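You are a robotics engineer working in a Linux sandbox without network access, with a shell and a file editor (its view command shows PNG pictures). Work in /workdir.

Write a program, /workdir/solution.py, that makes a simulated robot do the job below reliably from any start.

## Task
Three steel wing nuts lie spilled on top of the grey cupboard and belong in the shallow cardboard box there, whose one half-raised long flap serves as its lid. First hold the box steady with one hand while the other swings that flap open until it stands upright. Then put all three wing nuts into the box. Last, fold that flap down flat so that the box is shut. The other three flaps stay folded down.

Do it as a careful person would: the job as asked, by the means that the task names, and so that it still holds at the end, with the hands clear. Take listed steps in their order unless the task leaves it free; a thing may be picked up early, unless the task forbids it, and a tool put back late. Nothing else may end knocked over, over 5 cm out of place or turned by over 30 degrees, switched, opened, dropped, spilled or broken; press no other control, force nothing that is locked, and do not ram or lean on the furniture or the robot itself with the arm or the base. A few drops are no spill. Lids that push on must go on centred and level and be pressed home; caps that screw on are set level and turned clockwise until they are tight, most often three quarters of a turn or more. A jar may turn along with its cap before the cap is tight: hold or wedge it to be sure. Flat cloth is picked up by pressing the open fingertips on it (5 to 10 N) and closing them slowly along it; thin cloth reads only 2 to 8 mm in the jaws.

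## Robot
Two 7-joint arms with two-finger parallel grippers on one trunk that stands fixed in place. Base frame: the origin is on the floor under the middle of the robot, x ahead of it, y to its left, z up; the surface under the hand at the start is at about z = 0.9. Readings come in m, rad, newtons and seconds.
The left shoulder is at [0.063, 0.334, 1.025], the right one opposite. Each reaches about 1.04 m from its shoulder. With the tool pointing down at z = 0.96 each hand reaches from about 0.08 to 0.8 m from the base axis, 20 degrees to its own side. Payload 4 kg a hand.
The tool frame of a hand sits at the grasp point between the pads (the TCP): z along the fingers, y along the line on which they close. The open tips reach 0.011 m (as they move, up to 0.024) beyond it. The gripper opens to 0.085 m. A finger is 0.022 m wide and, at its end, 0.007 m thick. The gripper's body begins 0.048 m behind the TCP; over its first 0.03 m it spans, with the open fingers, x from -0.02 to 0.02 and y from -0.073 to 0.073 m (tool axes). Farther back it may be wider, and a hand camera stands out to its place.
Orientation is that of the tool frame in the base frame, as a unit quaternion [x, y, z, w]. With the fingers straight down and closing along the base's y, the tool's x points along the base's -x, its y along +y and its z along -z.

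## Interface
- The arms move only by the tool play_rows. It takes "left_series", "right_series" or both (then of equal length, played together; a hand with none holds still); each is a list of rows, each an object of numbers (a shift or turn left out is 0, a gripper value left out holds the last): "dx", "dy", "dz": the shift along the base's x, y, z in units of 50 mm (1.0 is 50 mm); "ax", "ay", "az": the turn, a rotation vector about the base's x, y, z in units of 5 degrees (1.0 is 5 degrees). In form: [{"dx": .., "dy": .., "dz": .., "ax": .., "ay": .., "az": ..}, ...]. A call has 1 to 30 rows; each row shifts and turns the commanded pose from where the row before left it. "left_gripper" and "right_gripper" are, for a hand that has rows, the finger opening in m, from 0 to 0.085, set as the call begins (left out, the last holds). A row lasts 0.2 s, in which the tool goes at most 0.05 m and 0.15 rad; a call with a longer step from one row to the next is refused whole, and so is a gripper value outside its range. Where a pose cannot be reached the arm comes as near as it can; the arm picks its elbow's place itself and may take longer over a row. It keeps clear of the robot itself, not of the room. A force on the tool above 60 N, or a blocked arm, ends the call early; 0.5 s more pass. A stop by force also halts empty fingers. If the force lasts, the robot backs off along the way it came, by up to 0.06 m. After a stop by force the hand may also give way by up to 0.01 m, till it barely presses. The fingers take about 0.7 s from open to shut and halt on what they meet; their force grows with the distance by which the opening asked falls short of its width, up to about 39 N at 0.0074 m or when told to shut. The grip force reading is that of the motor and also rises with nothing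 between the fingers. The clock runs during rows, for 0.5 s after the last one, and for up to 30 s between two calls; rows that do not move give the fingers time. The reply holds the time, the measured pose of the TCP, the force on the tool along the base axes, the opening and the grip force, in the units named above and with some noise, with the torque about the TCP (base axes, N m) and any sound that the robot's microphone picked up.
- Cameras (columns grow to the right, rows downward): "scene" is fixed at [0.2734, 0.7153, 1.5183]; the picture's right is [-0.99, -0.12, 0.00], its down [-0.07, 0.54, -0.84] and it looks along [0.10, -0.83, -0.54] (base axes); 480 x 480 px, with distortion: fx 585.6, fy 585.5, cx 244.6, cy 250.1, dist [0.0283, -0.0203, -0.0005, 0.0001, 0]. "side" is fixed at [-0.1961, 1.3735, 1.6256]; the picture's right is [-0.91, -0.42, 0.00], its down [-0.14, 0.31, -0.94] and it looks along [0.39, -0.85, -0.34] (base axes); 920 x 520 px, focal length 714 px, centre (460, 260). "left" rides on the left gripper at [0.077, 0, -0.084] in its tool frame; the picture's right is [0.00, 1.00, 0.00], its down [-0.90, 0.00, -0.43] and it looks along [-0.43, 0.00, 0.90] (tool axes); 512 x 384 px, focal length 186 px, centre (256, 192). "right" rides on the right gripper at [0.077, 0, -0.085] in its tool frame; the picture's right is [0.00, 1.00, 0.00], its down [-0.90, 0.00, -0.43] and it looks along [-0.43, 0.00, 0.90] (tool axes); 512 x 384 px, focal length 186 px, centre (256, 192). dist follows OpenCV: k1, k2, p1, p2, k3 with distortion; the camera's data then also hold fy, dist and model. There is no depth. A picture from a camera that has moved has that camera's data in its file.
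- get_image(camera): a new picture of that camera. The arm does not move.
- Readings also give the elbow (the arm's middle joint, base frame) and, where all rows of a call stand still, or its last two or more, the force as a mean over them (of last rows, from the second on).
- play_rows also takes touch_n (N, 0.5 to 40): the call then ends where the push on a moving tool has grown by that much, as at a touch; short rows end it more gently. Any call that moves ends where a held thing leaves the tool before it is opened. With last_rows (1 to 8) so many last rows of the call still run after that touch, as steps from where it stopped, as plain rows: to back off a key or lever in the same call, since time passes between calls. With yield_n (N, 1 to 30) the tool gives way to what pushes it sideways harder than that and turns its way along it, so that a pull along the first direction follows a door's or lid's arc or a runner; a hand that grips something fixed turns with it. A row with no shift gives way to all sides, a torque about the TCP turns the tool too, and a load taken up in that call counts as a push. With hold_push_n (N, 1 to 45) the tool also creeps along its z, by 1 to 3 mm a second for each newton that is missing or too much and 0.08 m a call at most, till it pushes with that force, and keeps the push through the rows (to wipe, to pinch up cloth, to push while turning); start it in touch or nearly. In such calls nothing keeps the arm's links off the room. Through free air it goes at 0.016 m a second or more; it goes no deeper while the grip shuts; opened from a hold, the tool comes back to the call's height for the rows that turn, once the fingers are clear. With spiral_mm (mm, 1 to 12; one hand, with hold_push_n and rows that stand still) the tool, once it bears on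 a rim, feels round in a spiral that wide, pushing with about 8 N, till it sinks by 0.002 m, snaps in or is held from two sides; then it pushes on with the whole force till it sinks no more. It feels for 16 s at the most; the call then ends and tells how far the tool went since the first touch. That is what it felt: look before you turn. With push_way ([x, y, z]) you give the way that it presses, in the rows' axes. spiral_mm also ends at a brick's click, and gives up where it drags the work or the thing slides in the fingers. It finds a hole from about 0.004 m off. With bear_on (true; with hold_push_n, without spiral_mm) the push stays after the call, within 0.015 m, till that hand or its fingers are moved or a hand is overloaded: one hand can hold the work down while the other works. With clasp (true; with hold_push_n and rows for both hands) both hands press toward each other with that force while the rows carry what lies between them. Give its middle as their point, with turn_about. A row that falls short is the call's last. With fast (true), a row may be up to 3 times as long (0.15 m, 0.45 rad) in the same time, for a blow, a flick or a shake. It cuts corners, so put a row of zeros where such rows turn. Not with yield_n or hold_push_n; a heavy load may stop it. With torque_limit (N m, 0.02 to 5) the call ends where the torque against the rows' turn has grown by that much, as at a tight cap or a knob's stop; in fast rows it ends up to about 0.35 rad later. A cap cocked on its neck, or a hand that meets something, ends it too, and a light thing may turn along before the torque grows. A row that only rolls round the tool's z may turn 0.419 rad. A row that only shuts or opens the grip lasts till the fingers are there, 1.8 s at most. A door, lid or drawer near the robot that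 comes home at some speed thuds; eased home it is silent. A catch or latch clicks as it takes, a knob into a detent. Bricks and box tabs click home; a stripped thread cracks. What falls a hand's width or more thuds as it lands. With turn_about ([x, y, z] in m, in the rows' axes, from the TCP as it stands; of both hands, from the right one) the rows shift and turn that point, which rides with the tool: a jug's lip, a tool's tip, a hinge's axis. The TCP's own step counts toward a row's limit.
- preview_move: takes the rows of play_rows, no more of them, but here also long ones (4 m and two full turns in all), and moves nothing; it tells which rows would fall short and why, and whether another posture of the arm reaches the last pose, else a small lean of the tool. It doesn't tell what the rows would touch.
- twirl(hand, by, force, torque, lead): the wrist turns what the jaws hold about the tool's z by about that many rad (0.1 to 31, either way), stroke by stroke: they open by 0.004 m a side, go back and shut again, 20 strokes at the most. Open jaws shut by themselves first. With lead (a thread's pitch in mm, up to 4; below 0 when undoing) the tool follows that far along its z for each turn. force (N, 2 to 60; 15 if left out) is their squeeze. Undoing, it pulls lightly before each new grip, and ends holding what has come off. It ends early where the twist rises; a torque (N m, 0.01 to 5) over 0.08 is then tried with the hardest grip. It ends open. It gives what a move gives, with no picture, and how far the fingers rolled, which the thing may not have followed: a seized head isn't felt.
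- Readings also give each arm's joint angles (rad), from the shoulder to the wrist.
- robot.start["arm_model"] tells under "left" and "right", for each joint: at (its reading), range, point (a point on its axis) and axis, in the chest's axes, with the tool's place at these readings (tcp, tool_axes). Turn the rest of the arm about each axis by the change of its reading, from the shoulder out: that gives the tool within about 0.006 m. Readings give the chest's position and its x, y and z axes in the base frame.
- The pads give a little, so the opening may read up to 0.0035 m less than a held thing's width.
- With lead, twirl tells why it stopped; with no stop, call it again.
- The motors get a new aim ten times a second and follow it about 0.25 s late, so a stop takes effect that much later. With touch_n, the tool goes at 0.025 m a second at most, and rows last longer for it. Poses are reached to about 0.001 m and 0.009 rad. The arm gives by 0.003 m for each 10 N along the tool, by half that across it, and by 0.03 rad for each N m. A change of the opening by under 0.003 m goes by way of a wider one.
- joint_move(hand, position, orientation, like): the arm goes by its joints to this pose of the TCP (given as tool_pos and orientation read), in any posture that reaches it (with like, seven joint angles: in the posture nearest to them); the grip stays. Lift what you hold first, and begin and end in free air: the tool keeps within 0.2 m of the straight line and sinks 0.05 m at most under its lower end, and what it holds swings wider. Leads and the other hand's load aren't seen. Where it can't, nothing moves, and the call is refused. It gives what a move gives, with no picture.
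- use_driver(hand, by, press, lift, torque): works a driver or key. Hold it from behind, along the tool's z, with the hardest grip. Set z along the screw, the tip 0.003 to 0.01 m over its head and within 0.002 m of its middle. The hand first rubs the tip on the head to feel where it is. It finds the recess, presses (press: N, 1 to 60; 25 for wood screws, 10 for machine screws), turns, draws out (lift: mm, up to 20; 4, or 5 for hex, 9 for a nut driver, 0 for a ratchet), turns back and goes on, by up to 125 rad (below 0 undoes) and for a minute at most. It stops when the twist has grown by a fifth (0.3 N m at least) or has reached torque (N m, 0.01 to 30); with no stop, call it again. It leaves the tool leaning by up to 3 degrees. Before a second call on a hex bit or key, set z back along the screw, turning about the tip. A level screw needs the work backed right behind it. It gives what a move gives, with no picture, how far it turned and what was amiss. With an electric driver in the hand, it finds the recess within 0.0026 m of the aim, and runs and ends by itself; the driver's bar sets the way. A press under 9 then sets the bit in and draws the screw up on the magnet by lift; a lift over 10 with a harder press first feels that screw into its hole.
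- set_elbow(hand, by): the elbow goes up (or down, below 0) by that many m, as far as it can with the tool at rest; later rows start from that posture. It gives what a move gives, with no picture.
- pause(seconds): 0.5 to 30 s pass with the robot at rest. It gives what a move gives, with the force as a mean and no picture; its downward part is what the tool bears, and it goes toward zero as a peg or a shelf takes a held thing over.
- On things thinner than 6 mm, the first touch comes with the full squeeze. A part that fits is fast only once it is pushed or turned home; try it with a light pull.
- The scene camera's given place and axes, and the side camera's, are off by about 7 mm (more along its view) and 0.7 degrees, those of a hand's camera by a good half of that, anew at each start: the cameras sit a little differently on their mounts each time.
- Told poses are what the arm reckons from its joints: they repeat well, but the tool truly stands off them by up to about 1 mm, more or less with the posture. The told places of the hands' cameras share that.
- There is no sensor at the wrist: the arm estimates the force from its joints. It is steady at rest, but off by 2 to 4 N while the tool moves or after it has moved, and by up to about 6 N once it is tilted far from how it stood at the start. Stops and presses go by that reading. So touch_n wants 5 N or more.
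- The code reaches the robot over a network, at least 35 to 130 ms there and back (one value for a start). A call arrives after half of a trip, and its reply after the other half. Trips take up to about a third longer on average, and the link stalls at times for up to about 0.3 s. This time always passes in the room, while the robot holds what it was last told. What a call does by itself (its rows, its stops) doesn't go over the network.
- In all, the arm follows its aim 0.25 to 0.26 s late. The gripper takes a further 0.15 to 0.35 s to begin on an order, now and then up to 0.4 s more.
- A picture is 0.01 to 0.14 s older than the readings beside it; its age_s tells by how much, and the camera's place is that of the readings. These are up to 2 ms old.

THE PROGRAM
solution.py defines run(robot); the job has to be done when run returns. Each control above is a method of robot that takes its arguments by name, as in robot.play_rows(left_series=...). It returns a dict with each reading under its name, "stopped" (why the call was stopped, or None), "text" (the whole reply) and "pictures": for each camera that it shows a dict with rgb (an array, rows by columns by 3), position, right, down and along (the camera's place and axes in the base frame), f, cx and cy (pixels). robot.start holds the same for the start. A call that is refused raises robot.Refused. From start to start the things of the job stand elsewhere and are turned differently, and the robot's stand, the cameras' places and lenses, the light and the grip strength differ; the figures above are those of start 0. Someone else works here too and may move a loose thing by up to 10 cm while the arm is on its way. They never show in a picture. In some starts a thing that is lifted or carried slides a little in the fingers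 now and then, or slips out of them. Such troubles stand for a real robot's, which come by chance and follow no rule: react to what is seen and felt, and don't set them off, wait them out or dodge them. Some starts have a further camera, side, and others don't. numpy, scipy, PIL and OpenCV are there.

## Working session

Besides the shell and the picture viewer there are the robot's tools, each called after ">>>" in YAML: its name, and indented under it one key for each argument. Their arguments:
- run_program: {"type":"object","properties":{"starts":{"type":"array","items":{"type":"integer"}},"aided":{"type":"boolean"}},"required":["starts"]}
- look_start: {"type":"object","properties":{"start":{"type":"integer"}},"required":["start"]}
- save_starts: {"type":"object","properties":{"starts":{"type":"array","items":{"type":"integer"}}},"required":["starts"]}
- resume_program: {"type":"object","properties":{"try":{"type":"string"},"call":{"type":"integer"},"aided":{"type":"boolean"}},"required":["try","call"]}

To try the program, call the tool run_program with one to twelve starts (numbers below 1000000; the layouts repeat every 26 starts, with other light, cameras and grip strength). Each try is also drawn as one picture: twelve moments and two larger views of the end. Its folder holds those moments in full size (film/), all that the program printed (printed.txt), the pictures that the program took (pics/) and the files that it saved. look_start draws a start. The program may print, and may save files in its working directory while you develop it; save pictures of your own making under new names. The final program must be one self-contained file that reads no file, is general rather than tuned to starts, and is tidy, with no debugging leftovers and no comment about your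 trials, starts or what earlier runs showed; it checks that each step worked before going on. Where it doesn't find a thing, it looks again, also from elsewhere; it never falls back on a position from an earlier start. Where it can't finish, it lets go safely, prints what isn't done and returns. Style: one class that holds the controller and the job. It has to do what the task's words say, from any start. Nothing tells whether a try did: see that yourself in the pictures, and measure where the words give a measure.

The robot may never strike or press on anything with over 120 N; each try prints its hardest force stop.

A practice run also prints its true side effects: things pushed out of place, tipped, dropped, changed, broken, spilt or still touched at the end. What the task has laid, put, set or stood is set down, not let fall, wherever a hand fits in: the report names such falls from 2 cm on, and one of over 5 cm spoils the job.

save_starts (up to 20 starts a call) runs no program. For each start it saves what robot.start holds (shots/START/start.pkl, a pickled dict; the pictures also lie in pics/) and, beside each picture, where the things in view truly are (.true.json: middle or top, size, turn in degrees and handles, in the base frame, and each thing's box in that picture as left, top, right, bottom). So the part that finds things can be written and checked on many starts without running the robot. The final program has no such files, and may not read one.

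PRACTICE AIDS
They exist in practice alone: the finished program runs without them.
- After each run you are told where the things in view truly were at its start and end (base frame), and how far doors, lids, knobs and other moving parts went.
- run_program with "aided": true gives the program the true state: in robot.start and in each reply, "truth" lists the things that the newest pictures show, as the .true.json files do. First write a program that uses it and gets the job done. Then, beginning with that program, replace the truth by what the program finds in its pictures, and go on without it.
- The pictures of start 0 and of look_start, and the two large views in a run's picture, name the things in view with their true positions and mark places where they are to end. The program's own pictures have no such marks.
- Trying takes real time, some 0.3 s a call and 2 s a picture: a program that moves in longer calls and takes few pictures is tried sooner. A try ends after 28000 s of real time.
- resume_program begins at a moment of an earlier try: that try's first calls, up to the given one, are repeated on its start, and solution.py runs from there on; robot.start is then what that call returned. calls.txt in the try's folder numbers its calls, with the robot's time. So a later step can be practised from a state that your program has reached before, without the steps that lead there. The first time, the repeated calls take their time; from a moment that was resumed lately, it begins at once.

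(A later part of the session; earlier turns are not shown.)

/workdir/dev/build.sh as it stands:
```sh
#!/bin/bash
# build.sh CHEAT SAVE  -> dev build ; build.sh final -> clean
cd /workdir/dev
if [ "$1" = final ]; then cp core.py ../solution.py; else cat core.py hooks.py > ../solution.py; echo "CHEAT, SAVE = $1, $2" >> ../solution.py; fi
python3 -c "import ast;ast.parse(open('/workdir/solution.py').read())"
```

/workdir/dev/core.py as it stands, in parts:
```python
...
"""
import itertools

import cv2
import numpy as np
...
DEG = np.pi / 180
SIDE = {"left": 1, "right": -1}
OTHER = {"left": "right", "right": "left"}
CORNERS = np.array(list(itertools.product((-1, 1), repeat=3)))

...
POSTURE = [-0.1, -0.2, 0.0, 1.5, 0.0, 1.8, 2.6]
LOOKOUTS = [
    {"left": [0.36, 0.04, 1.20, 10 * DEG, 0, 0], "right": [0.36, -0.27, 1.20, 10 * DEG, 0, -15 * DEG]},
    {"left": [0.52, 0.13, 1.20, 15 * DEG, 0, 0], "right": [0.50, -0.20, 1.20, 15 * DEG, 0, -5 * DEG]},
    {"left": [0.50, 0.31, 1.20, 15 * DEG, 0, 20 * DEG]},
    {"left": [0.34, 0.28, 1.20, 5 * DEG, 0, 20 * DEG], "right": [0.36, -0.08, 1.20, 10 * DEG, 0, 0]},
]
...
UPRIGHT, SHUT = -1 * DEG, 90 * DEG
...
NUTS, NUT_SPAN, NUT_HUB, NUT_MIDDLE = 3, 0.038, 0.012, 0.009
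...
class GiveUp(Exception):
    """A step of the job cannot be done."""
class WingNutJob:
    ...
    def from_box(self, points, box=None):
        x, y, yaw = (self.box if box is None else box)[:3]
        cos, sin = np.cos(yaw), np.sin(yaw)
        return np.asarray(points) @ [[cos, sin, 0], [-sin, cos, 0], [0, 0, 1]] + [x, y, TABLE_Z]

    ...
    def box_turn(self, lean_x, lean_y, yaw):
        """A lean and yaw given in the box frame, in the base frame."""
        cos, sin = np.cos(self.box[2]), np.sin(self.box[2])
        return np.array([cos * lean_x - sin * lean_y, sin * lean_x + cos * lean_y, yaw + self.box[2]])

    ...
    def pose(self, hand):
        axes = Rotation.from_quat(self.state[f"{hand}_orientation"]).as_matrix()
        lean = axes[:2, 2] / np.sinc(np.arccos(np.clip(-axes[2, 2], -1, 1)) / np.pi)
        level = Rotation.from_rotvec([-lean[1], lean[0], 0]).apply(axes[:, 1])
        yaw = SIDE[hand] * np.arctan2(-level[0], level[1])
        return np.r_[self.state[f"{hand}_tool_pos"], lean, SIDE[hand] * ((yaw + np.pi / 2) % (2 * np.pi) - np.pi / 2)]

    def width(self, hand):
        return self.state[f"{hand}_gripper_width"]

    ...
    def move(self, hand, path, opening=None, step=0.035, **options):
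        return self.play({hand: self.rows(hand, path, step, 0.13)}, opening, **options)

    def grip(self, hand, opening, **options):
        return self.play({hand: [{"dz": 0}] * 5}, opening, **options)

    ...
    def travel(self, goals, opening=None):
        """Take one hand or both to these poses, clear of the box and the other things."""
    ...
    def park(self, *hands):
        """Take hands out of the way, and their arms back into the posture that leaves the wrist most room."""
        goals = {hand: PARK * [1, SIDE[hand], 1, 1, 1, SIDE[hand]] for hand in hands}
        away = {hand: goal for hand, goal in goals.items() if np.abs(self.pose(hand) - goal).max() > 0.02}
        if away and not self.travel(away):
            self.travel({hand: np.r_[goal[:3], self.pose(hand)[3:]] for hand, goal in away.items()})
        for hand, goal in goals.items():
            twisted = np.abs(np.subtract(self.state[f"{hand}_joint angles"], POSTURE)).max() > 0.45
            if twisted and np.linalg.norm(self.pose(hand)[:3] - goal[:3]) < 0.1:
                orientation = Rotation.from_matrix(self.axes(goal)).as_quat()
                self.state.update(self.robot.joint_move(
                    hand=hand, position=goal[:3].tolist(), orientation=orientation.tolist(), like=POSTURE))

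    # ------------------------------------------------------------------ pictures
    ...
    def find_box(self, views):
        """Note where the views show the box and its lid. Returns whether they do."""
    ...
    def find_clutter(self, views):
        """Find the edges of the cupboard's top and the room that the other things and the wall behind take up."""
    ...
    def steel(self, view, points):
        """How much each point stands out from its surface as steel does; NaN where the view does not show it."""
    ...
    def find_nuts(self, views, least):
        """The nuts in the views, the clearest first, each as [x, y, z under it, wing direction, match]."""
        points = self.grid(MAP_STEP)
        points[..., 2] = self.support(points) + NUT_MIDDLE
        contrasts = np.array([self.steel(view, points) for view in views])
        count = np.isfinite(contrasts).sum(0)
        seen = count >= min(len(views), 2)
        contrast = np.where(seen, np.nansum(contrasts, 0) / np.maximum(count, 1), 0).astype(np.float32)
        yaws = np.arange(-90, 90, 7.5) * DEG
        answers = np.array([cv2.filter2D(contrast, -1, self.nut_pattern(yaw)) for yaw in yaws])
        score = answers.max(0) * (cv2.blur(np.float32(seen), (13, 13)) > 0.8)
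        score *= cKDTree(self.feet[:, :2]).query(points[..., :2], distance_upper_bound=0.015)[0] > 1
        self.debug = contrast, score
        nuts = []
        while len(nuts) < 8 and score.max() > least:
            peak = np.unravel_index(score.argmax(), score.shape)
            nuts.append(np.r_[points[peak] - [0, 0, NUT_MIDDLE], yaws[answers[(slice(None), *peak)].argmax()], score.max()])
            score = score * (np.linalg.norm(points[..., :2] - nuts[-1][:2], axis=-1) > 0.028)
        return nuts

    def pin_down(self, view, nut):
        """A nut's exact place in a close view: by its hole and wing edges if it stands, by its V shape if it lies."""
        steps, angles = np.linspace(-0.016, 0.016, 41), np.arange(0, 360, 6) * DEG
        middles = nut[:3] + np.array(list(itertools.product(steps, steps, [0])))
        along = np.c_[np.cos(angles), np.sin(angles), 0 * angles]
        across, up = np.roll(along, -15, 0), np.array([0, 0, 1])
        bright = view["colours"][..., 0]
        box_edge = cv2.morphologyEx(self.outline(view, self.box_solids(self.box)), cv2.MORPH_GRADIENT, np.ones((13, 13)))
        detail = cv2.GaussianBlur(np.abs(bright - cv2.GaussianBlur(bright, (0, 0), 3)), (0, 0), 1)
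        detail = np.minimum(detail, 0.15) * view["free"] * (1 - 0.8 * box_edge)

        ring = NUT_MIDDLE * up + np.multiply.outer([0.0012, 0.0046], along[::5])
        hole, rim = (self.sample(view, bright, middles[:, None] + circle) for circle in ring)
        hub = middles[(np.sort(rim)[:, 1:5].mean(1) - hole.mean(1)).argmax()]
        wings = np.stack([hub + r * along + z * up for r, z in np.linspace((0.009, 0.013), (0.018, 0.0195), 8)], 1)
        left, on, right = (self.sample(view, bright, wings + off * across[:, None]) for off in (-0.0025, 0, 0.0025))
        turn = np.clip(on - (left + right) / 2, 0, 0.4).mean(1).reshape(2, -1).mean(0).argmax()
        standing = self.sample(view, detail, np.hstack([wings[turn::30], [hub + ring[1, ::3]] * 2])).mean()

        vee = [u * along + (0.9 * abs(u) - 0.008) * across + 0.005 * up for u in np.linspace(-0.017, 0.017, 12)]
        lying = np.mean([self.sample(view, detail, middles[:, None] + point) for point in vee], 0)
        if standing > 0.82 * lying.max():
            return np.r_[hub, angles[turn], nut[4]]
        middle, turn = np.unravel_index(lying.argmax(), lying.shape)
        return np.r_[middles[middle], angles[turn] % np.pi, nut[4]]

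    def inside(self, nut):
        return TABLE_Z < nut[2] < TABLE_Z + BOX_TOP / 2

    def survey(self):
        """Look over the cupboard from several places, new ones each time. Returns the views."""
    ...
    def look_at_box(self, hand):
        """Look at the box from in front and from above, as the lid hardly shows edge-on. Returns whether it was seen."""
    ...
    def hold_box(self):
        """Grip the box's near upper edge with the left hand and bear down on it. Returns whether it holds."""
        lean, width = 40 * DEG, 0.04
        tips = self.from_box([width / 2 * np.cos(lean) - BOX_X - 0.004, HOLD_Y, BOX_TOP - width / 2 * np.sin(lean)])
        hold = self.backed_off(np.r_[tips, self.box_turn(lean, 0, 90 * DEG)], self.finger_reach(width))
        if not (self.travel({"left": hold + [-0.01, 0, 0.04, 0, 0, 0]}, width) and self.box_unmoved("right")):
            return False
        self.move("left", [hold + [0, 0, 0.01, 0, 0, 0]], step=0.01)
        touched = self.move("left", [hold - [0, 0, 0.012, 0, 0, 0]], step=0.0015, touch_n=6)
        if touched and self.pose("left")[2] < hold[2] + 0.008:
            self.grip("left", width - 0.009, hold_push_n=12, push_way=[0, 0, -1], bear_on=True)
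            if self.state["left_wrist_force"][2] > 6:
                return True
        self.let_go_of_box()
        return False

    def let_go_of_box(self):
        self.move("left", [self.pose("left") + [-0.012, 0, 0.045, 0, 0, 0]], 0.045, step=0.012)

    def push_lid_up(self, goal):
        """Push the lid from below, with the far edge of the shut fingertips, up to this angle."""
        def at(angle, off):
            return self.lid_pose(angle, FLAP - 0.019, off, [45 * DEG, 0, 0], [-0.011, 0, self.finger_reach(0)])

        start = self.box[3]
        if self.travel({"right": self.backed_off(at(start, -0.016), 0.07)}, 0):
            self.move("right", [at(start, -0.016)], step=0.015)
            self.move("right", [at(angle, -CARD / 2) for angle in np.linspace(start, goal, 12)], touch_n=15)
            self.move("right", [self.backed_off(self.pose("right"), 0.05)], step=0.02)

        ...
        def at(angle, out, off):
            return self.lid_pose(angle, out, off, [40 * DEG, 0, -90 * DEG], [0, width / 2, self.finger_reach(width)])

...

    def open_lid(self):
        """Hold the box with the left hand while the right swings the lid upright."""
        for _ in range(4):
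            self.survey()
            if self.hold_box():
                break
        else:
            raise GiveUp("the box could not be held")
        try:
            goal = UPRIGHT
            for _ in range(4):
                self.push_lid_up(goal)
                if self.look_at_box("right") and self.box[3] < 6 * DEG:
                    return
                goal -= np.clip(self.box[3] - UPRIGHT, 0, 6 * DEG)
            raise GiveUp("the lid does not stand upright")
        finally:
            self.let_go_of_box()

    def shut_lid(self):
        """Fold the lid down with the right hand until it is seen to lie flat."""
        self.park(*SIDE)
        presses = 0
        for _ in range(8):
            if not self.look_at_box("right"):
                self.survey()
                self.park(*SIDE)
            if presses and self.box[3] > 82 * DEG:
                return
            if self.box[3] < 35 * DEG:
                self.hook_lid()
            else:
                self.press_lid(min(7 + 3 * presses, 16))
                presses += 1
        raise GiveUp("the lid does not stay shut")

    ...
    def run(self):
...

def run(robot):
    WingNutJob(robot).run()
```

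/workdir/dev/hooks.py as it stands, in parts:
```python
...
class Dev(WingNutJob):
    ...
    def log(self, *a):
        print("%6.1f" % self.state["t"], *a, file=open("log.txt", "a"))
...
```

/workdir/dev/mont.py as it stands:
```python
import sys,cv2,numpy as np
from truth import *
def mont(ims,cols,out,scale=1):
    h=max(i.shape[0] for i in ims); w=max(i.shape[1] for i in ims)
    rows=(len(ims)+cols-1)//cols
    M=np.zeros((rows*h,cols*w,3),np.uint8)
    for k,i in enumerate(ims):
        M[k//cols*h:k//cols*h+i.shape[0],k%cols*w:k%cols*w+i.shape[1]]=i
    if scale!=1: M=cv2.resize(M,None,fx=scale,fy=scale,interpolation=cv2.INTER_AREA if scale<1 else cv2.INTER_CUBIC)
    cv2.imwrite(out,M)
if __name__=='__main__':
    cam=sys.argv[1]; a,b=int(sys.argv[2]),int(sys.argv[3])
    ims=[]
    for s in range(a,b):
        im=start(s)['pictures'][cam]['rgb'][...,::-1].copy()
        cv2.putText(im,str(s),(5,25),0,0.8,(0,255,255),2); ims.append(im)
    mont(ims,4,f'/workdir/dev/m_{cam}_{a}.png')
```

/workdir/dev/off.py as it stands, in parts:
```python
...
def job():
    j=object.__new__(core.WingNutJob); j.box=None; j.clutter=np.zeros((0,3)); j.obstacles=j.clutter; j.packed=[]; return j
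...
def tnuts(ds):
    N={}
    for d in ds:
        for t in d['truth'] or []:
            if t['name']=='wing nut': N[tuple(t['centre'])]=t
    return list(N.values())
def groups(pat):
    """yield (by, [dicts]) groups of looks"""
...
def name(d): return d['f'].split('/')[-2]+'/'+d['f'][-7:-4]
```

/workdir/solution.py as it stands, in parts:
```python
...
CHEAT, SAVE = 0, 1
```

```bash
cd /workdir; for s in 0 2 11 15; do echo == $s; grep " box \|pinned\|PICKED\|PLACED\|NO ROUTE\|reach\|heard" runs/010_start$s/log.txt | cut -c1-200 | sed 's/  */ /g'; done
```

```text
== 0
 13.4 box 7 [ 0.561 -0.086 0.182 45.417] match 0.98 true ([0.56, -0.086], 0.0, [45.0]) 0.3s
 18.8 box 1 [ 0.561 -0.093 -0.235 46.208] match 0.99 true ([0.56, -0.086], 0.0, [45.0]) 0.0s
 24.1 play left 16 None 6 [ 0.452 0.023 0.982 40.098 0.383 89.914] w 0.0403 F [-0.1, 1.6, 0.9] J [ 0.9 0.3 -0.1 2. 1. 0.7 -0.2] E1.43 stopped in row 12 (left hand): TOUCH heard: thud
 44.6 box 7 [ 0.561 -0.087 0.285 45.004] match 0.99 true ([0.561, -0.086], 0.0, [45.0]) 0.3s
 50.0 box 1 [ 0.562 -0.09 0.292 45.389] match 1.00 true ([0.561, -0.086], 0.0, [45.0]) 0.0s
 70.8 box 2 [ 0.56 -0.088 0.247 -3.354] match 1.00 true ([0.561, -0.087], 0.0, [-1.4]) 0.1s
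 89.2 box 7 [ 0.562 -0.087 0.466 -1.687] match 0.99 true ([0.561, -0.087], 0.0, [-1.4]) 0.3s
 98.0 pinned [ 0.406 0.056 0.9 84. 0.196]
 106.7 PICKED True 0.0378
 109.2 box 1 [ 0.561 -0.088 0.179 80.154] match 0.99 true ([0.561, -0.087], 0.0, [-1.4]) 0.1s
 118.0 PLACED True
 128.3 pinned [ 0.388 0.122 0.9 120. 0.189]
 136.4 PICKED True 0.0134
 139.2 box 1 [ 0.561 -0.088 0.06 5. ] match 0.99 true ([0.561, -0.087], 0.0, [-1.4]) 0.0s
 148.2 PLACED True
 155.8 pinned [ 0.42 0.226 0.9 66. 0.207]
 163.3 PICKED True 0.0125
 167.3 box 1 [ 0.56 -0.086 0.477 -20. ] match 0.99 true ([0.561, -0.087], 0.0, [-1.4]) 0.0s
 176.3 PLACED True
 188.1 box 2 [ 0.56 -0.089 0.149 -3.282] match 0.99 true ([0.561, -0.087], 0.0, [-1.4]) 0.1s
 206.9 box 2 [ 0.56 -0.089 0.099 50.779] match 0.99 true ([0.561, -0.087], 0.0, [49.3]) 0.1s
 219.8 play right 34 None 7 [ 0.588 -0.182 1.004 30.403 0.036 -14.766] w 0.0 F [-1.5, -0.6, 2.5] J [-0.1 0.4 -0.7 1.8 0.7 0.7 1.9] E1.42 stopped in row 29 (right hand): TOUCH heard: thud
 221.2 NO ROUTE right [ 0.587 -0.182 1.054 0.529 0.005 -0.258] [ 0.4 -0.149 1.19 0.436 0.001 0.002]
 227.0 box 2 [ 0.56 -0.089 -0.124 89.972] match 1.00 true ([0.561, -0.087], 0.0, [90.6]) 0.1s
== 2
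 17.4 box 7 [ 0.612 -0.125 -5.049 44.062] match 0.99 true ([0.612, -0.125], -5.0, [45.0]) 0.3s
 21.3 play left 14 0.04 None [ 0.49 0.016 1.038 36.977 -3.186 79.642] w 0.0405 F [0.6, 1.2, -2.3] J [ 0.8 0.3 -0.1 1.8 0.7 0.7 0.4] E1.43 left hand out of reach, approached as far as the a
 35.8 box 7 [ 0.612 -0.125 -4.957 43.831] match 0.99 true ([0.612, -0.125], -5.0, [45.0]) 0.3s
 39.9 box 1 [ 0.613 -0.127 -5.017 44.993] match 0.99 true ([0.612, -0.125], -5.0, [45.0]) 0.0s
 44.5 play left 15 None 6 [ 0.514 -0.006 0.982 40.349 -3.807 85.073] w 0.0405 F [0.5, 0.5, 0.5] J [1. 0.4 0.1 1.9 0.9 0.6 0.1] E1.41 stopped in row 13 (left hand): TOUCH heard: thud
 61.0 box 2 [ 0.611 -0.125 -4.483 -2.119] match 1.00 true ([0.612, -0.125], -5.0, [-0.1]) 0.1s
 76.6 box 7 [ 0.612 -0.125 -5.025 -1.598] match 0.98 true ([0.612, -0.125], -5.0, [-0.1]) 0.3s
 85.8 pinned [ 0.345 0.189 0.9 42. 0.239]
 93.6 PICKED True 0.0124
 96.8 box 1 [ 0.613 -0.123 -4.638 -18.057] match 0.98 true ([0.612, -0.125], -5.0, [-0.1]) 0.0s
 105.5 PLACED True
 114.0 pinned [ 0.357 -0.092 0.9 102. 0.232]
 121.8 PICKED True 0.0124
 125.1 box 1 [ 0.612 -0.126 -4.763 -19.119] match 0.99 true ([0.612, -0.125], -5.0, [-0.1]) 0.0s
 133.6 PLACED True
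 148.5 box 7 [ 0.612 -0.125 -4.872 -0.588] match 0.98 true ([0.612, -0.125], -5.0, [-0.1]) 0.4s
 158.2 pinned [ 0.389 -0.189 0.9 120. 0.219]
 165.5 PICKED True 0.0124
 168.6 box 1 [ 0.613 -0.124 -4.739 -20. ] match 0.99 true ([0.612, -0.125], -5.0, [-0.1]) 0.0s
 177.1 PLACED True
 190.2 box 2 [ 0.611 -0.125 -4.57 -2.05 ] match 0.99 true ([0.612, -0.125], -5.0, [-0.1]) 0.1s
 208.1 box 2 [ 0.611 -0.124 -4.727 49.056] match 0.99 true ([0.612, -0.125], -5.0, [50.7]) 0.1s
 220.2 play right 32 None 7 [ 0.631 -0.219 1.004 30.029 -2.469 -19.549] w 0.0 F [0.7, -1.8, 2.2] J [ 0.2 0.4 -0.2 1.7 0.4 0.6 2.2] E1.42 stopped in row 27 (right hand): TOUCH heard: thud
 221.7 NO ROUTE right [ 0.631 -0.219 1.054 0.524 -0.043 -0.341] [ 0.447 -0.171 1.19 0.435 -0.036 -0.082]
 227.2 box 2 [ 0.612 -0.124 -4.727 85.7 ] match 1.00 true ([0.612, -0.125], -5.0, [90.6]) 0.1s
== 11
 11.7 box 7 [ 0.561 -0.077 0.242 45.592] match 0.98 true ([0.56, -0.077], 0.0, [45.0]) 0.3s
 16.2 box 1 [ 0.56 -0.076 0.101 45. ] match 0.99 true ([0.56, -0.077], 0.0, [45.0]) 0.0s
 37.3 box 2 [ 0.561 -0.074 0.36 -1.533] match 1.00 true ([0.56, -0.077], 0.0, [-1.5]) 0.1s
 55.4 box 7 [ 0.561 -0.078 0.306 -1.076] match 0.99 true ([0.56, -0.077], 0.0, [-1.5]) 0.4s
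 63.0 pinned [ 0.353 0.022 0.9 102. 0.276]
 71.3 PICKED True 0.0125
 74.7 box 1 [ 0.561 -0.079 0.334 -2.178] match 0.98 true ([0.56, -0.077], 0.0, [-1.5]) 0.0s
 83.3 PLACED True
 90.7 pinned [ 0.4 0.169 0.9 96. 0.309]
 101.2 PICKED False 0.0339
 109.6 pinned [0.533 0.197 0.9 0. 0.206]
 115.2 pinned [0.533 0.199 0.9 0. 0.164]
 116.9 pinned [0.533 0.198 0.9 0. 0.132]
 124.4 PICKED True 0.0029
 127.5 box 1 [ 0.561 -0.078 0.057 0.115] match 0.99 true ([0.56, -0.077], 0.0, [-1.5]) 0.0s
 135.4 PLACED True
 151.5 box 7 [ 0.561 -0.077 0.264 -0.899] match 0.98 true ([0.56, -0.077], 0.0, [-1.5]) 0.4s
 158.1 pinned [ 0.466 0.182 0.9 96. 0.282]
 160.4 pinned [ 0.467 0.181 0.9 96. 0.306]
 167.9 PICKED True 0.0125
 172.3 box 1 [ 0.561 -0.079 0.062 13.744] match 0.99 true ([0.56, -0.077], 0.0, [-1.5]) 0.1s
 181.0 PLACED True
 193.2 box 2 [ 0.561 -0.076 0.379 -1.379] match 0.99 true ([0.56, -0.077], 0.0, [-1.5]) 0.1s
 211.7 box 2 [ 0.561 -0.075 0.477 50.786] match 0.98 true ([0.56, -0.077], 0.0, [49.1]) 0.1s
 224.1 play right 32 None 7 [ 0.588 -0.168 1.004 30.59 0.659 -14.53 ] w 0.0 F [1.1, 2.3, 1.7] J [ 0.2 0.3 -0.3 1.8 0.5 0.6 2.1] E1.42 stopped in row 29 (right hand): TOUCH heard: thud
 225.5 NO ROUTE right [ 0.588 -0.168 1.054 0.526 0.015 -0.253] [ 0.402 -0.137 1.19 0.436 0.004 0.008]
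 230.9 box 2 [ 0.561 -0.075 0.351 92.983] match 0.99 true ([0.56, -0.077], 0.0, [90.6]) 0.1s
== 15
 12.1 box 7 [ 0.613 -0.115 -0.321 43.243] match 0.99 true ([0.61, -0.113], 0.0, [45.0]) 0.4s
 16.2 play left 14 0.04 None [ 0.476 0.03 1.046 35.675 -0.174 80.968] w 0.0404 F [0.0, 0.4, 0.9] J [ 0.9 0.2 -0. 1.8 0.7 0.8 0.4] E1.43 left hand out of reach, approached as far as the ar
 31.0 box 7 [ 0.613 -0.115 -0.259 44.058] match 0.99 true ([0.61, -0.113], 0.0, [45.0]) 0.4s
 36.3 box 1 [ 0.611 -0.121 -0.312 47.472] match 1.00 true ([0.61, -0.113], 0.0, [45.0]) 0.0s
 42.2 play left 15 None 6 [ 0.505 -0.005 0.983 40.305 -0.113 89.914] w 0.0404 F [0.4, -0.3, 3.8] J [1.1 0.4 0.3 1.8 0.8 0.6 0.1] E1.41 stopped in row 11 (left hand): TOUCH heard: thud
 59.2 box 2 [ 0.609 -0.117 -0.237 -4.821] match 1.00 true ([0.611, -0.113], 0.0, [-2.2]) 0.1s
 77.6 box 7 [ 0.613 -0.116 -0.53 -5. ] match 0.99 true ([0.611, -0.113], 0.0, [-2.2]) 0.4s
 86.3 pinned [ 0.395 0.141 0.9 18. 0.208]
 93.9 PICKED True 0.0124
 96.5 box 1 [ 0.611 -0.115 -0.229 -19.177] match 0.99 true ([0.611, -0.113], 0.0, [-2.2]) 0.0s
 105.1 PLACED True
 115.7 pinned [ 0.552 0.15 0.9 36. 0.217]
 118.0 pinned [ 0.552 0.149 0.9 36. 0.242]
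 125.4 PICKED True 0.0124
 129.1 box 1 [ 0.612 -0.118 0.097 -7.827] match 1.00 true ([0.611, -0.113], 0.0, [-2.2]) 0.0s
 137.8 PLACED True
 139.1 play left 4 None None [ 0.654 -0.099 1.038 11.469 -6.334 5.656] w 0.0268 F [0.7, 0.7, 0.9] J [ 0.6 1.1 -0.4 0. 0.4 1.8 2.4] E1.21 left hand out of reach, approached as far as the arm
 154.1 box 7 [ 0.613 -0.116 -0.157 -4.979] match 0.99 true ([0.611, -0.113], 0.0, [-2.2]) 0.3s
 162.5 pinned [ 0.464 0.023 0.9 138. 0.175]
 171.6 PICKED True 0.014
 174.1 box 1 [ 0.611 -0.116 -0.426 -20. ] match 0.99 true ([0.611, -0.113], 0.0, [-2.2]) 0.0s
 183.2 PLACED True
 195.0 box 2 [ 0.61 -0.116 -0.42 -4.333] match 0.99 true ([0.611, -0.113], 0.0, [-2.2]) 0.1s
 214.9 box 2 [ 0.61 -0.117 -0.542 51.222] match 0.99 true ([0.611, -0.113], 0.0, [50.5]) 0.1s
 229.7 NO ROUTE right [ 0.635 -0.21 1.053 0.525 0.003 -0.268] [ 0.449 -0.175 1.19 0.436 -0.004 -0.009]
 235.3 box 2 [ 0.61 -0.117 -0.664 89.156] match 0.99 true ([0.611, -0.113], 0.0, [90.6]) 0.1s
```

View /workdir/runs/010_start0/film.png

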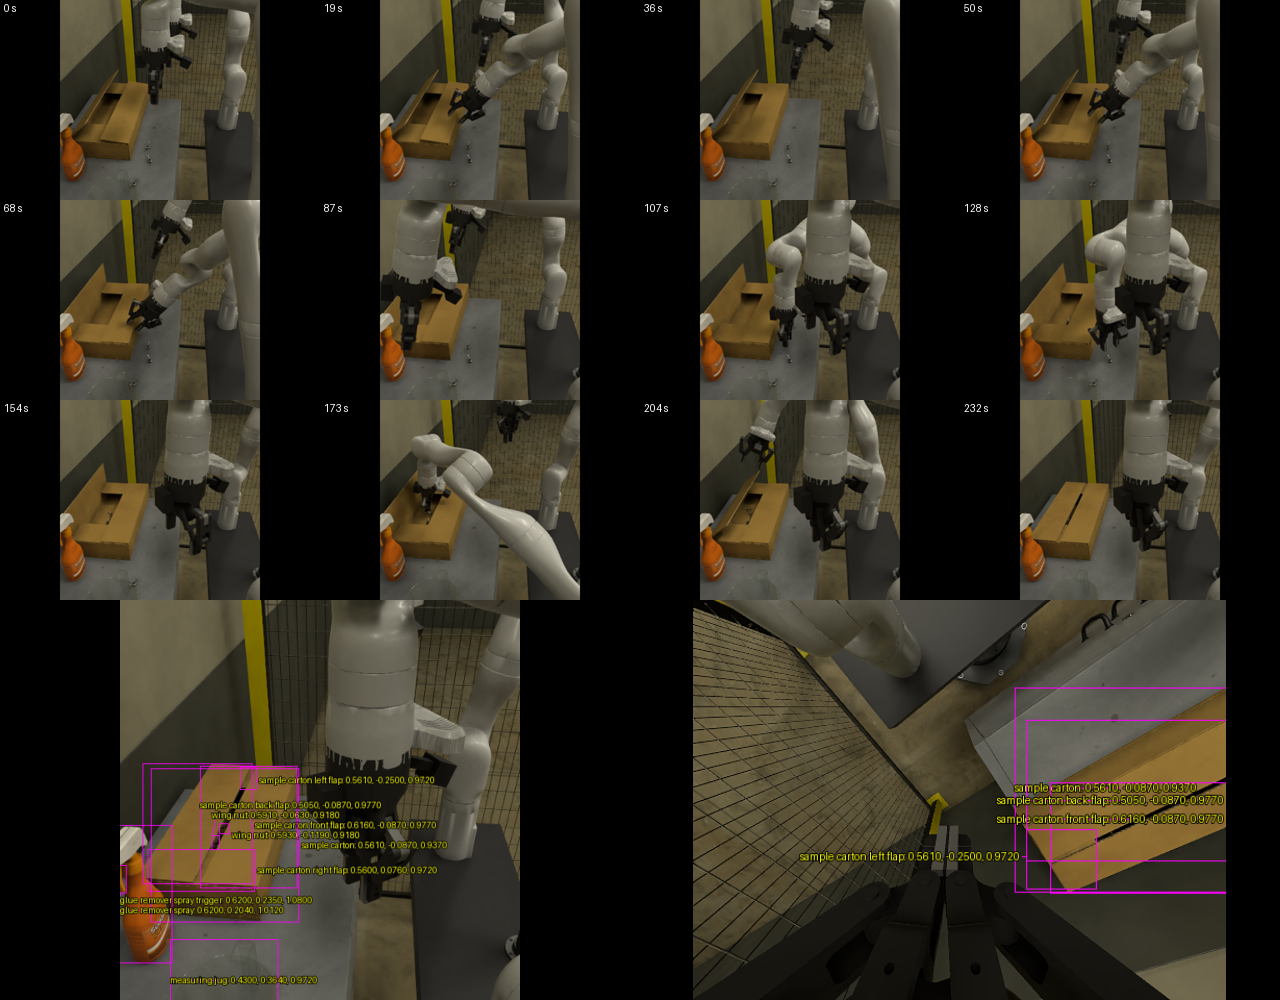

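```bash
cd /workdir; awk '$1>18 && $1<32' runs/010_start0/log.txt | cut -c1-220; echo; awk '$1>49 && $1<60' runs/010_start0/log.txt | cut -c1-220; echo; grep -h " nuts \| true (\[[^]]*,[^]]*,\|grasp \|drop " runs/010_start2/log.txt | awk '$1<140'| cut -c1-230 | sed 's/  */ /g'; echo;  grep -h " nuts \| true (\[[^]]*,[^]]*,\|grasp \|drop " runs/010_start15/log.txt | awk '$1<80 || ($1>135 && $1<156)'| cut -c1-230 | sed 's/  */ /g'
```

```text
  18.8   play left 15 0.04 None [ 0.443  0.024  1.024 40.126 -0.022 90.173] w 0.0403 F [-2.6, 1.9, 1.7] J [ 0.9  0.2 -0.2  1.9  0.9  0.8 -0.1] E1.43 
  18.8 look 8 right
  18.8 box 1 [ 0.561 -0.093 -0.235 46.208] match 0.99 true ([0.56, -0.086], 0.0, [45.0]) 0.0s
  21.2   play left 4 None None [ 0.452  0.023  0.994 40.126 -0.022 90.173] w 0.0403 F [-0.9, 1.3, 0.1] J [ 0.9  0.3 -0.1  2.   1.   0.8 -0.2] E1.43 
  24.1   play left 16 None 6 [ 0.452  0.023  0.982 40.098  0.383 89.914] w 0.0403 F [-0.1, 1.6, 0.9] J [ 0.9  0.3 -0.1  2.   1.   0.7 -0.2] E1.43 stopped in row 12 (left hand): TOUCH heard: thud
  26.4   play left 5 0.031 None [ 0.453  0.023  0.986 40.998  0.58  90.   ] w 0.0419 F [-1.0, 1.7, -0.1] J [ 0.9  0.3 -0.1  2.   1.1  0.8 -0.2] E1.43 stopped in row 4 (left hand): the held thing left the tool
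  27.8   play left 4 0.045 None [ 0.44   0.023  1.031 41.074  0.228 90.173] w 0.0448 F [0.3, 1.1, -1.7] J [ 0.9  0.2 -0.2  1.9  0.9  0.9 -0.1] E1.44 
  31.3   play left 13 None None [ 0.28   0.33   1.2    0.144 -0.075 34.913] w 0.0448 F [0.0, -0.4, 0.9] J [ 0.7 -0.3  0.5  1.6  0.1  1.8  2.3] E1.43 
  31.3   play right 7 None None [  0.28   -0.329   1.2    -0.109   0.034 -34.913] w 0.0851 F [0.4, 0.1, 0.2] J [ 0.  -0.2  0.   1.5  0.   1.8  2.5] E1.44 

  50.0   play left 15 0.04 None [ 0.444  0.025  1.025 39.765  0.248 90.   ] w 0.0397 F [-1.9, -0.4, 0.0] J [ 0.7  0.3 -0.4  1.9  1.   0.9 -0.1] E1.43 
  50.0 look 16 right
  50.0 box 1 [ 0.562 -0.09   0.292 45.389] match 1.00 true ([0.561, -0.086], 0.0, [45.0]) 0.0s
  52.4   play left 4 None None [ 0.451  0.021  0.994 40.278 -0.127 90.345] w 0.0397 F [0.9, 0.4, 0.9] J [ 0.7  0.3 -0.3  2.   1.1  0.8 -0.2] E1.43 
  55.5   play left 16 None 6 [ 0.453  0.022  0.982 40.43   0.144 90.173] w 0.04 F [1.3, 2.4, 0.2] J [ 0.8  0.3 -0.3  2.   1.1  0.8 -0.3] E1.42 stopped in row 13 (left hand): TOUCH
  57.4   play left 5 0.031 None [ 0.454  0.021  0.985 40.789  0.102 90.519] w 0.0323 F [-0.3, 2.7, 13.8] J [ 0.8  0.3 -0.3  2.   1.1  0.8 -0.3] E1.42 
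  59.4   play right 6 0 None [ 0.525 -0.177  1.078 44.666  0.332  0.248] w 0.0 F [-0.7, 0.0, -0.6] J [ 0.4  0.  -0.2  2.   0.8  0.5  2. ] E1.45 

 76.6 nuts [ 0.434 0.546 0.9 -75. 0.197] [ 0.343 0.186 0.9 45. 0.19 ] [ 0.356 -0.09 0.9 -75. 0.184] [ 0.388 -0.185 0.9 -60. 0.178] [ 0.44 0.574 0.9 52.5 0.128] [ 0.425 0.486 
 76.6 true ([0.389, -0.189, 0.91], -59.0, 0) ([0.357, -0.093, 0.91], 103.0, 0) ([0.345, 0.188, 0.91], -138.0, 0)
 76.6 grasp left [ 0.434 0.546 0.9 -75. 0.197] none 0.1s
 76.6 drop left 0.012 7.2 [0.051 0.028 0.036] [ 8.91 -12.83 -5.025] room 0.006 0.4s
 76.6 grasp right [ 0.434 0.546 0.9 -75. 0.197] none 0.0s
 76.6 drop right 0.012 -2.1 [0.03 0.036 0.032] [ 0. 0. -5.025] room 0.012 0.0s
 81.0 grasp left [ 0.343 0.186 0.9 45. 0.19 ] 0.6 [ 0.343 0.186 0.926 0. 0. 45. ] w0.034 room 0.050 0.0s
 81.0 drop left 0.012 7.5 [0.051 0.028 0.036] [ 8.91 -12.83 -5.025] room 0.006 0.4s
 81.0 grasp right [ 0.343 0.186 0.9 45. 0.19 ] 1.8 [ 0.343 0.186 0.926 0. 0. 45. ] w0.034 room 0.050 0.0s
 81.0 drop right 0.012 -1.6 [0.03 0.036 0.032] [ 0. 0. -5.025] room 0.012 0.0s
 81.0 grasp right [ 0.343 0.186 0.9 45. 0.19 ] 1.8 [ 0.343 0.186 0.926 0. 0. 45. ] w0.034 room 0.050 0.0s
 85.8 nuts [ 0.344 0.186 0.9 45. 0.239] +2 0.4s
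 85.8 true ([0.389, -0.189, 0.91], -59.0, 0) ([0.357, -0.093, 0.91], 103.0, 0) ([0.345, 0.188, 0.91], -138.0, 0)
 85.8 grasp right [ 0.345 0.189 0.9 42. 0.239] 0.4 [ 0.345 0.189 0.926 0. 0. 42. ] w0.034 room 0.050 0.0s
 93.6 drop right 0.0124 -1.3 [0.03 0.036 0.032] [ 0. 0. -5.025] room 0.012 0.0s
 106.8 nuts [ 0.644 -0.09 0.908 -7.5 0.276] +0 0.5s
 106.8 true ([0.389, -0.189, 0.91], -59.0, 0) ([0.357, -0.093, 0.91], 103.0, 0) ([0.646, -0.092, 0.918], 175.0, 0)
 106.8 grasp left [ 0.356 -0.09 0.9 -75. 0.184] 2.1 [ 0.356 -0.09 0.926 -0. 0. 105. ] w0.034 room 0.050 0.0s
 106.8 drop left 0.012 10.1 [ 0.051 -0.041 0.037] [ 7.859 -24.784 6.975] room 0.005 0.3s
 106.8 grasp right [ 0.356 -0.09 0.9 -75. 0.184] 1.9 [ 0.356 -0.09 0.926 0. 0. -75. ] w0.034 room 0.050 0.0s
 106.8 drop right 0.012 -2.0 [ 0.03 -0.036 0.032] [ 0. 0. -5.025] room 0.012 0.0s
 110.9 grasp right [ 0.356 -0.09 0.9 -75. 0.184] 1.4 [ 0.356 -0.09 0.926 0. 0. -75. ] w0.034 room 0.050 0.0s
 114.0 nuts [ 0.359 -0.087 0.9 -82.5 0.232] [ 0.395 -0.062 0.9 -45. 0.102] +0 0.5s
 114.0 true ([0.389, -0.189, 0.91], -59.0, 0) ([0.357, -0.093, 0.91], 103.0, 0) ([0.646, -0.092, 0.918], 175.0, 0)
 114.0 grasp right [ 0.357 -0.092 0.9 102. 0.232] 0.7 [ 0.357 -0.092 0.926 0. 0. -78. ] w0.034 room 0.050 0.0s
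 121.8 drop right 0.0124 -0.9 [ 0.03 -0.036 0.032] [ 0. 0. -5.025] room 0.012 0.0s
 135.1 nuts [ 0.641 -0.164 0.908 -7.5 0.275] [ 0.644 -0.09 0.908 -7.5 0.266] +0 0.6s
 135.1 true ([0.389, -0.189, 0.91], -59.0, 0) ([0.641, -0.164, 0.918], 176.0, 0) ([0.646, -0.092, 0.918], 175.0, 0)

 77.6 nuts [ 0.397 0.139 0.9 22.5 0.179] [ 0.485 0.574 0.9 -22.5 0.149] [ 0.551 0.148 0.9 37.5 0.148] [ 0.463 0.027 0.9 -60. 0.138] [ 0.446 -0.065 0.9 67.5 0.093] +2 1.1s
 77.6 true ([0.465, 0.023, 0.91], -44.0, 0) ([0.396, 0.141, 0.91], -164.0, 0) ([0.551, 0.149, 0.91], 37.0, 0)
 77.6 grasp left [ 0.397 0.139 0.9 22.5 0.179] 0.3 [ 0.397 0.139 0.926 0. 0. 22.5 ] w0.034 room 0.050 0.0s
 77.6 drop left 0.012 3.6 [0.051 0.028 0.036] [ 9.889 -12.092 -0.53 ] room 0.009 0.3s
 77.6 grasp right [ 0.397 0.139 0.9 22.5 0.179] 0.8 [ 0.397 0.139 0.926 0. 0. 22.5 ] w0.034 room 0.050 0.0s
 77.6 drop right 0.012 -2.1 [0.03 0.036 0.032] [ 0. 0. -0.53] room 0.012 0.0s
 139.1 nuts [ 0.644 -0.08 0.908 0. 0.268] [ 0.67 -0.117 0.908 -7.5 0.202] +0 0.5s
 139.1 true ([0.465, 0.023, 0.91], -44.0, 0) ([0.644, -0.081, 0.918], 178.0, 0) ([0.669, -0.118, 0.918], -1.0, 0)
 154.1 nuts [ 0.68 -0.12 0.908 -7.5 0.249] [ 0.464 0.024 0.9 -45. 0.153] [ 0.476 0.564 0.9 82.5 0.116] [ 0.653 -0.081 0.908 -30. 0.115] [ 0.446 -0.065 0.9 75. 0.088] +3 1.2s
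 154.1 true ([0.465, 0.023, 0.91], -44.0, 0) ([0.644, -0.081, 0.918], 178.0, 0) ([0.669, -0.118, 0.918], -1.0, 0)
 154.1 grasp left [ 0.464 0.024 0.9 -45. 0.153] 7.0 [ 0.46 0.024 0.927 11.591 -3.106 -15. ] w0.045 room 0.019 0.0s
 154.1 drop left 0.012 5.8 [ 0.051 -0.053 0.037] [ 9.934 -24.027 11.843] room 0.007 0.1s
 154.1 grasp right [ 0.464 0.024 0.9 -45. 0.153] 6.5 [ 0.46 0.024 0.927 11.591 -3.106 -15. ] w0.045 room 0.019 0.0s
 154.1 drop right 0.012 -2.2 [ 0.03 -0.036 0.032] [ 0. 0. -0.157] room 0.012 0.0s
```

```bash
cd /workdir/dev; cat > nut7.py <<'E'
from off import *
from multiprocessing import Pool
def work(run):
  R=[]; j=job()
  for by,g in groups(run.split('/')[-1]):
    if by!='survey': continue
    j.box=g[0]['box']; V=[d['view'] for d in g]
    j.find_box(V); j.find_clutter(V)
    N=j.find_nuts(V,0.1); T=tnuts(g)
    for n in N:
        if j.inside(n): continue
        tr=any(np.linalg.norm(n[:2]-t['centre'][:2])<0.02 for t in T)
        c=np.array([j.steel(v,(n[:3]+[0,0,NUT_MIDDLE])[None,None])[0,0] for v in V])
        R.append((tr,int(np.isfinite(c).sum()),round(n[4],3),name(g[0]),n[:3]))
  return R
if __name__=='__main__':
  R=sum(Pool(2).map(work,sorted(glob.glob('/workdir/runs/'+sys.argv[1]))),[])
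  import collections
  print(sorted(collections.Counter(r[:2] for r in R).items()))
  for r in R:
    if (not r[0] and r[2]>0.11) or (r[0] and r[1]<4): print(r)
E
python3 nut7.py '0[01][6790]*'
```

```text
[((False, 2), 8), ((False, 3), 1), ((False, 4), 1), ((True, 3), 20), ((True, 4), 37), ((True, 5), 50), ((True, 6), 62), ((True, 7), 13)]
(True, 3, np.float64(0.202), '006_start13/001', array([0.364, 0.226, 0.9  ]))
(True, 3, np.float64(0.19), '006_start13/011', array([0.361, 0.231, 0.9  ]))
(True, 3, np.float64(0.166), '006_start9/001', array([ 0.361, -0.222,  0.9  ]))
(True, 3, np.float64(0.176), '006_start9/011', array([ 0.362, -0.222,  0.9  ]))
(True, 3, np.float64(0.206), '007_start2/001', array([0.343, 0.184, 0.9  ]))
(False, 2, np.float64(0.131), '007_start2/001', array([0.428, 0.553, 0.9  ]))
(True, 3, np.float64(0.206), '007_start2/011', array([0.343, 0.184, 0.9  ]))
(False, 2, np.float64(0.112), '007_start2/011', array([0.428, 0.556, 0.9  ]))
(True, 3, np.float64(0.156), '007_start9/001', array([ 0.362, -0.222,  0.9  ]))
(True, 3, np.float64(0.157), '007_start9/011', array([ 0.358, -0.221,  0.9  ]))
(True, 3, np.float64(0.198), '009_start13/001', array([0.361, 0.229, 0.9  ]))
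(True, 3, np.float64(0.208), '009_start13/008', array([0.361, 0.231, 0.9  ]))
(True, 3, np.float64(0.2), '009_start48/027', array([ 0.388, -0.164,  0.9  ]))
(True, 3, np.float64(0.174), '010_start11/011', array([0.397, 0.168, 0.9  ]))
(True, 3, np.float64(0.194), '010_start13/001', array([0.361, 0.229, 0.9  ]))
(True, 3, np.float64(0.209), '010_start13/008', array([0.361, 0.231, 0.9  ]))
(True, 3, np.float64(0.184), '010_start13/015', array([0.364, 0.228, 0.9  ]))
(True, 3, np.float64(0.212), '010_start13/022', array([0.361, 0.232, 0.9  ]))
(False, 2, np.float64(0.171), '010_start15/008', array([0.476, 0.559, 0.9  ]))
(False, 2, np.float64(0.149), '010_start15/018', array([0.485, 0.574, 0.9  ]))
(False, 2, np.float64(0.116), '010_start15/032', array([0.476, 0.564, 0.9  ]))
(True, 3, np.float64(0.204), '010_start2/001', array([0.343, 0.184, 0.9  ]))
(False, 2, np.float64(0.149), '010_start2/001', array([0.428, 0.55 , 0.9  ]))
(True, 3, np.float64(0.233), '010_start2/008', array([0.343, 0.184, 0.9  ]))
(False, 2, np.float64(0.197), '010_start2/018', array([0.434, 0.546, 0.9  ]))
(False, 2, np.float64(0.128), '010_start2/018', array([0.44 , 0.574, 0.9  ]))
(True, 3, np.float64(0.161), '010_start2/031', array([ 0.388, -0.185,  0.9  ]))
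(True, 3, np.float64(0.153), '010_start22/022', array([0.406, 0.24 , 0.9  ]))
```

```bash
cd /workdir/dev; python3 - <<'E'
s=open('core.py').read()
def rep(a,b):
    global s
    assert s.count(a)==1,a
    s=s.replace(a,b)
rep("""        score *= cKDTree""","""        score *= np.minimum(count / min(len(views), 3), 1) ** 2
        score *= cKDTree""")
rep("""                self.state.update(self.robot.joint_move(
                    hand=hand, position=goal[:3].tolist(), orientation=orientation.tolist(), like=POSTURE))
""","""                with suppress(self.robot.Refused):
                    self.state.update(self.robot.joint_move(
                        hand=hand, position=goal[:3].tolist(), orientation=orientation.tolist(), like=POSTURE))
""")
rep("import itertools\n","import itertools\nfrom contextlib import suppress\n")
rep("""        if not (self.travel({"left": hold + [-0.01""","""        self.travel({"right": LOOKOUTS[0]["right"]})
        if not (self.travel({"left": hold + [-0.01""")
rep("""            if self.state["left_wrist_force"][2] > 6:
                return True
        self.let_go_of_box()
        return False
""","""            if self.holds_box():
                return True
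        self.let_go_of_box()
        return False

    def holds_box(self):
        return self.state["left_wrist_force"][2] > 6
""")
rep("""0.07)}, 0):
            self.move("right", [at(start, -0.016)]""","""0.07)}, 0) and self.holds_box():
            self.move("right", [at(start, -0.016)]""")
a=s.index("    def open_lid"); b=s.index("    def shut_lid")
s=s[:a]+'''    def raise_lid(self):
        """Push the lid up for as long as the box is held. Returns whether it is seen to stand upright."""
        goal = UPRIGHT
        for _ in range(3):
            self.push_lid_up(goal)
            if self.look_at_box("right") and self.box[3] < 6 * DEG:
                return True
            if not self.holds_box():
                break
            goal -= np.clip(self.box[3] - UPRIGHT, 0, 6 * DEG) * (self.box[3] < 20 * DEG)
        return False

    def open_lid(self):
        """Hold the box with the left hand while the right swings the lid upright."""
        for _ in range(5):
            self.survey()
            if self.hold_box():
                upright = self.raise_lid()
                self.let_go_of_box()
                if upright:
                    return
        raise GiveUp("the box could not be held and opened")

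'''+s[b:]
rep('OTHER = {"left": "right", "right": "left"}\n','')
open('core.py','w').write(s)
s=open('hooks.py').read()
s=s.replace("def run(robot):\n    (Spill if SAVE == 2 else Dev)",'''class Fumble(Dev):
    """Recovery test: lets nuts go on the way."""
    count = 0
    spots = [[-0.05, 0.0, 0.115], [-0.125, 0.05, 0.06], [0.04, 0.16, 0.115], [-0.13, -0.1, 0.06], [-0.06, -0.1, 0.115]]
    def place(self, hand, grasp):
        Fumble.count += 1; k = Fumble.count
        if k > len(self.spots): return super().place(hand, grasp)
        spot = list(self.spots[k - 1]); p = self.pose(hand)
        if spot[0] > 0: spot[1] *= SIDE[hand]
        goal = np.r_[self.from_box(spot), self.box_turn(0.25, 0, 0)]
        self.travel({hand: goal}); self.grip(hand, 0.03); self.log("FUMBLED"); return False

def run(robot):
    {2: Spill, 3: Fumble}.get(SAVE, Dev)''')
s=s.replace("    def pin_down(","    def holds_box(self):\n        self.log('HOLD', self.state['left_wrist_force'], self.width('left')); return super().holds_box()\n    def pin_down(")
open('hooks.py','w').write(s)
E
grep -n OTHER core.py; ./build.sh 0 3
```

```text
(no output)
```

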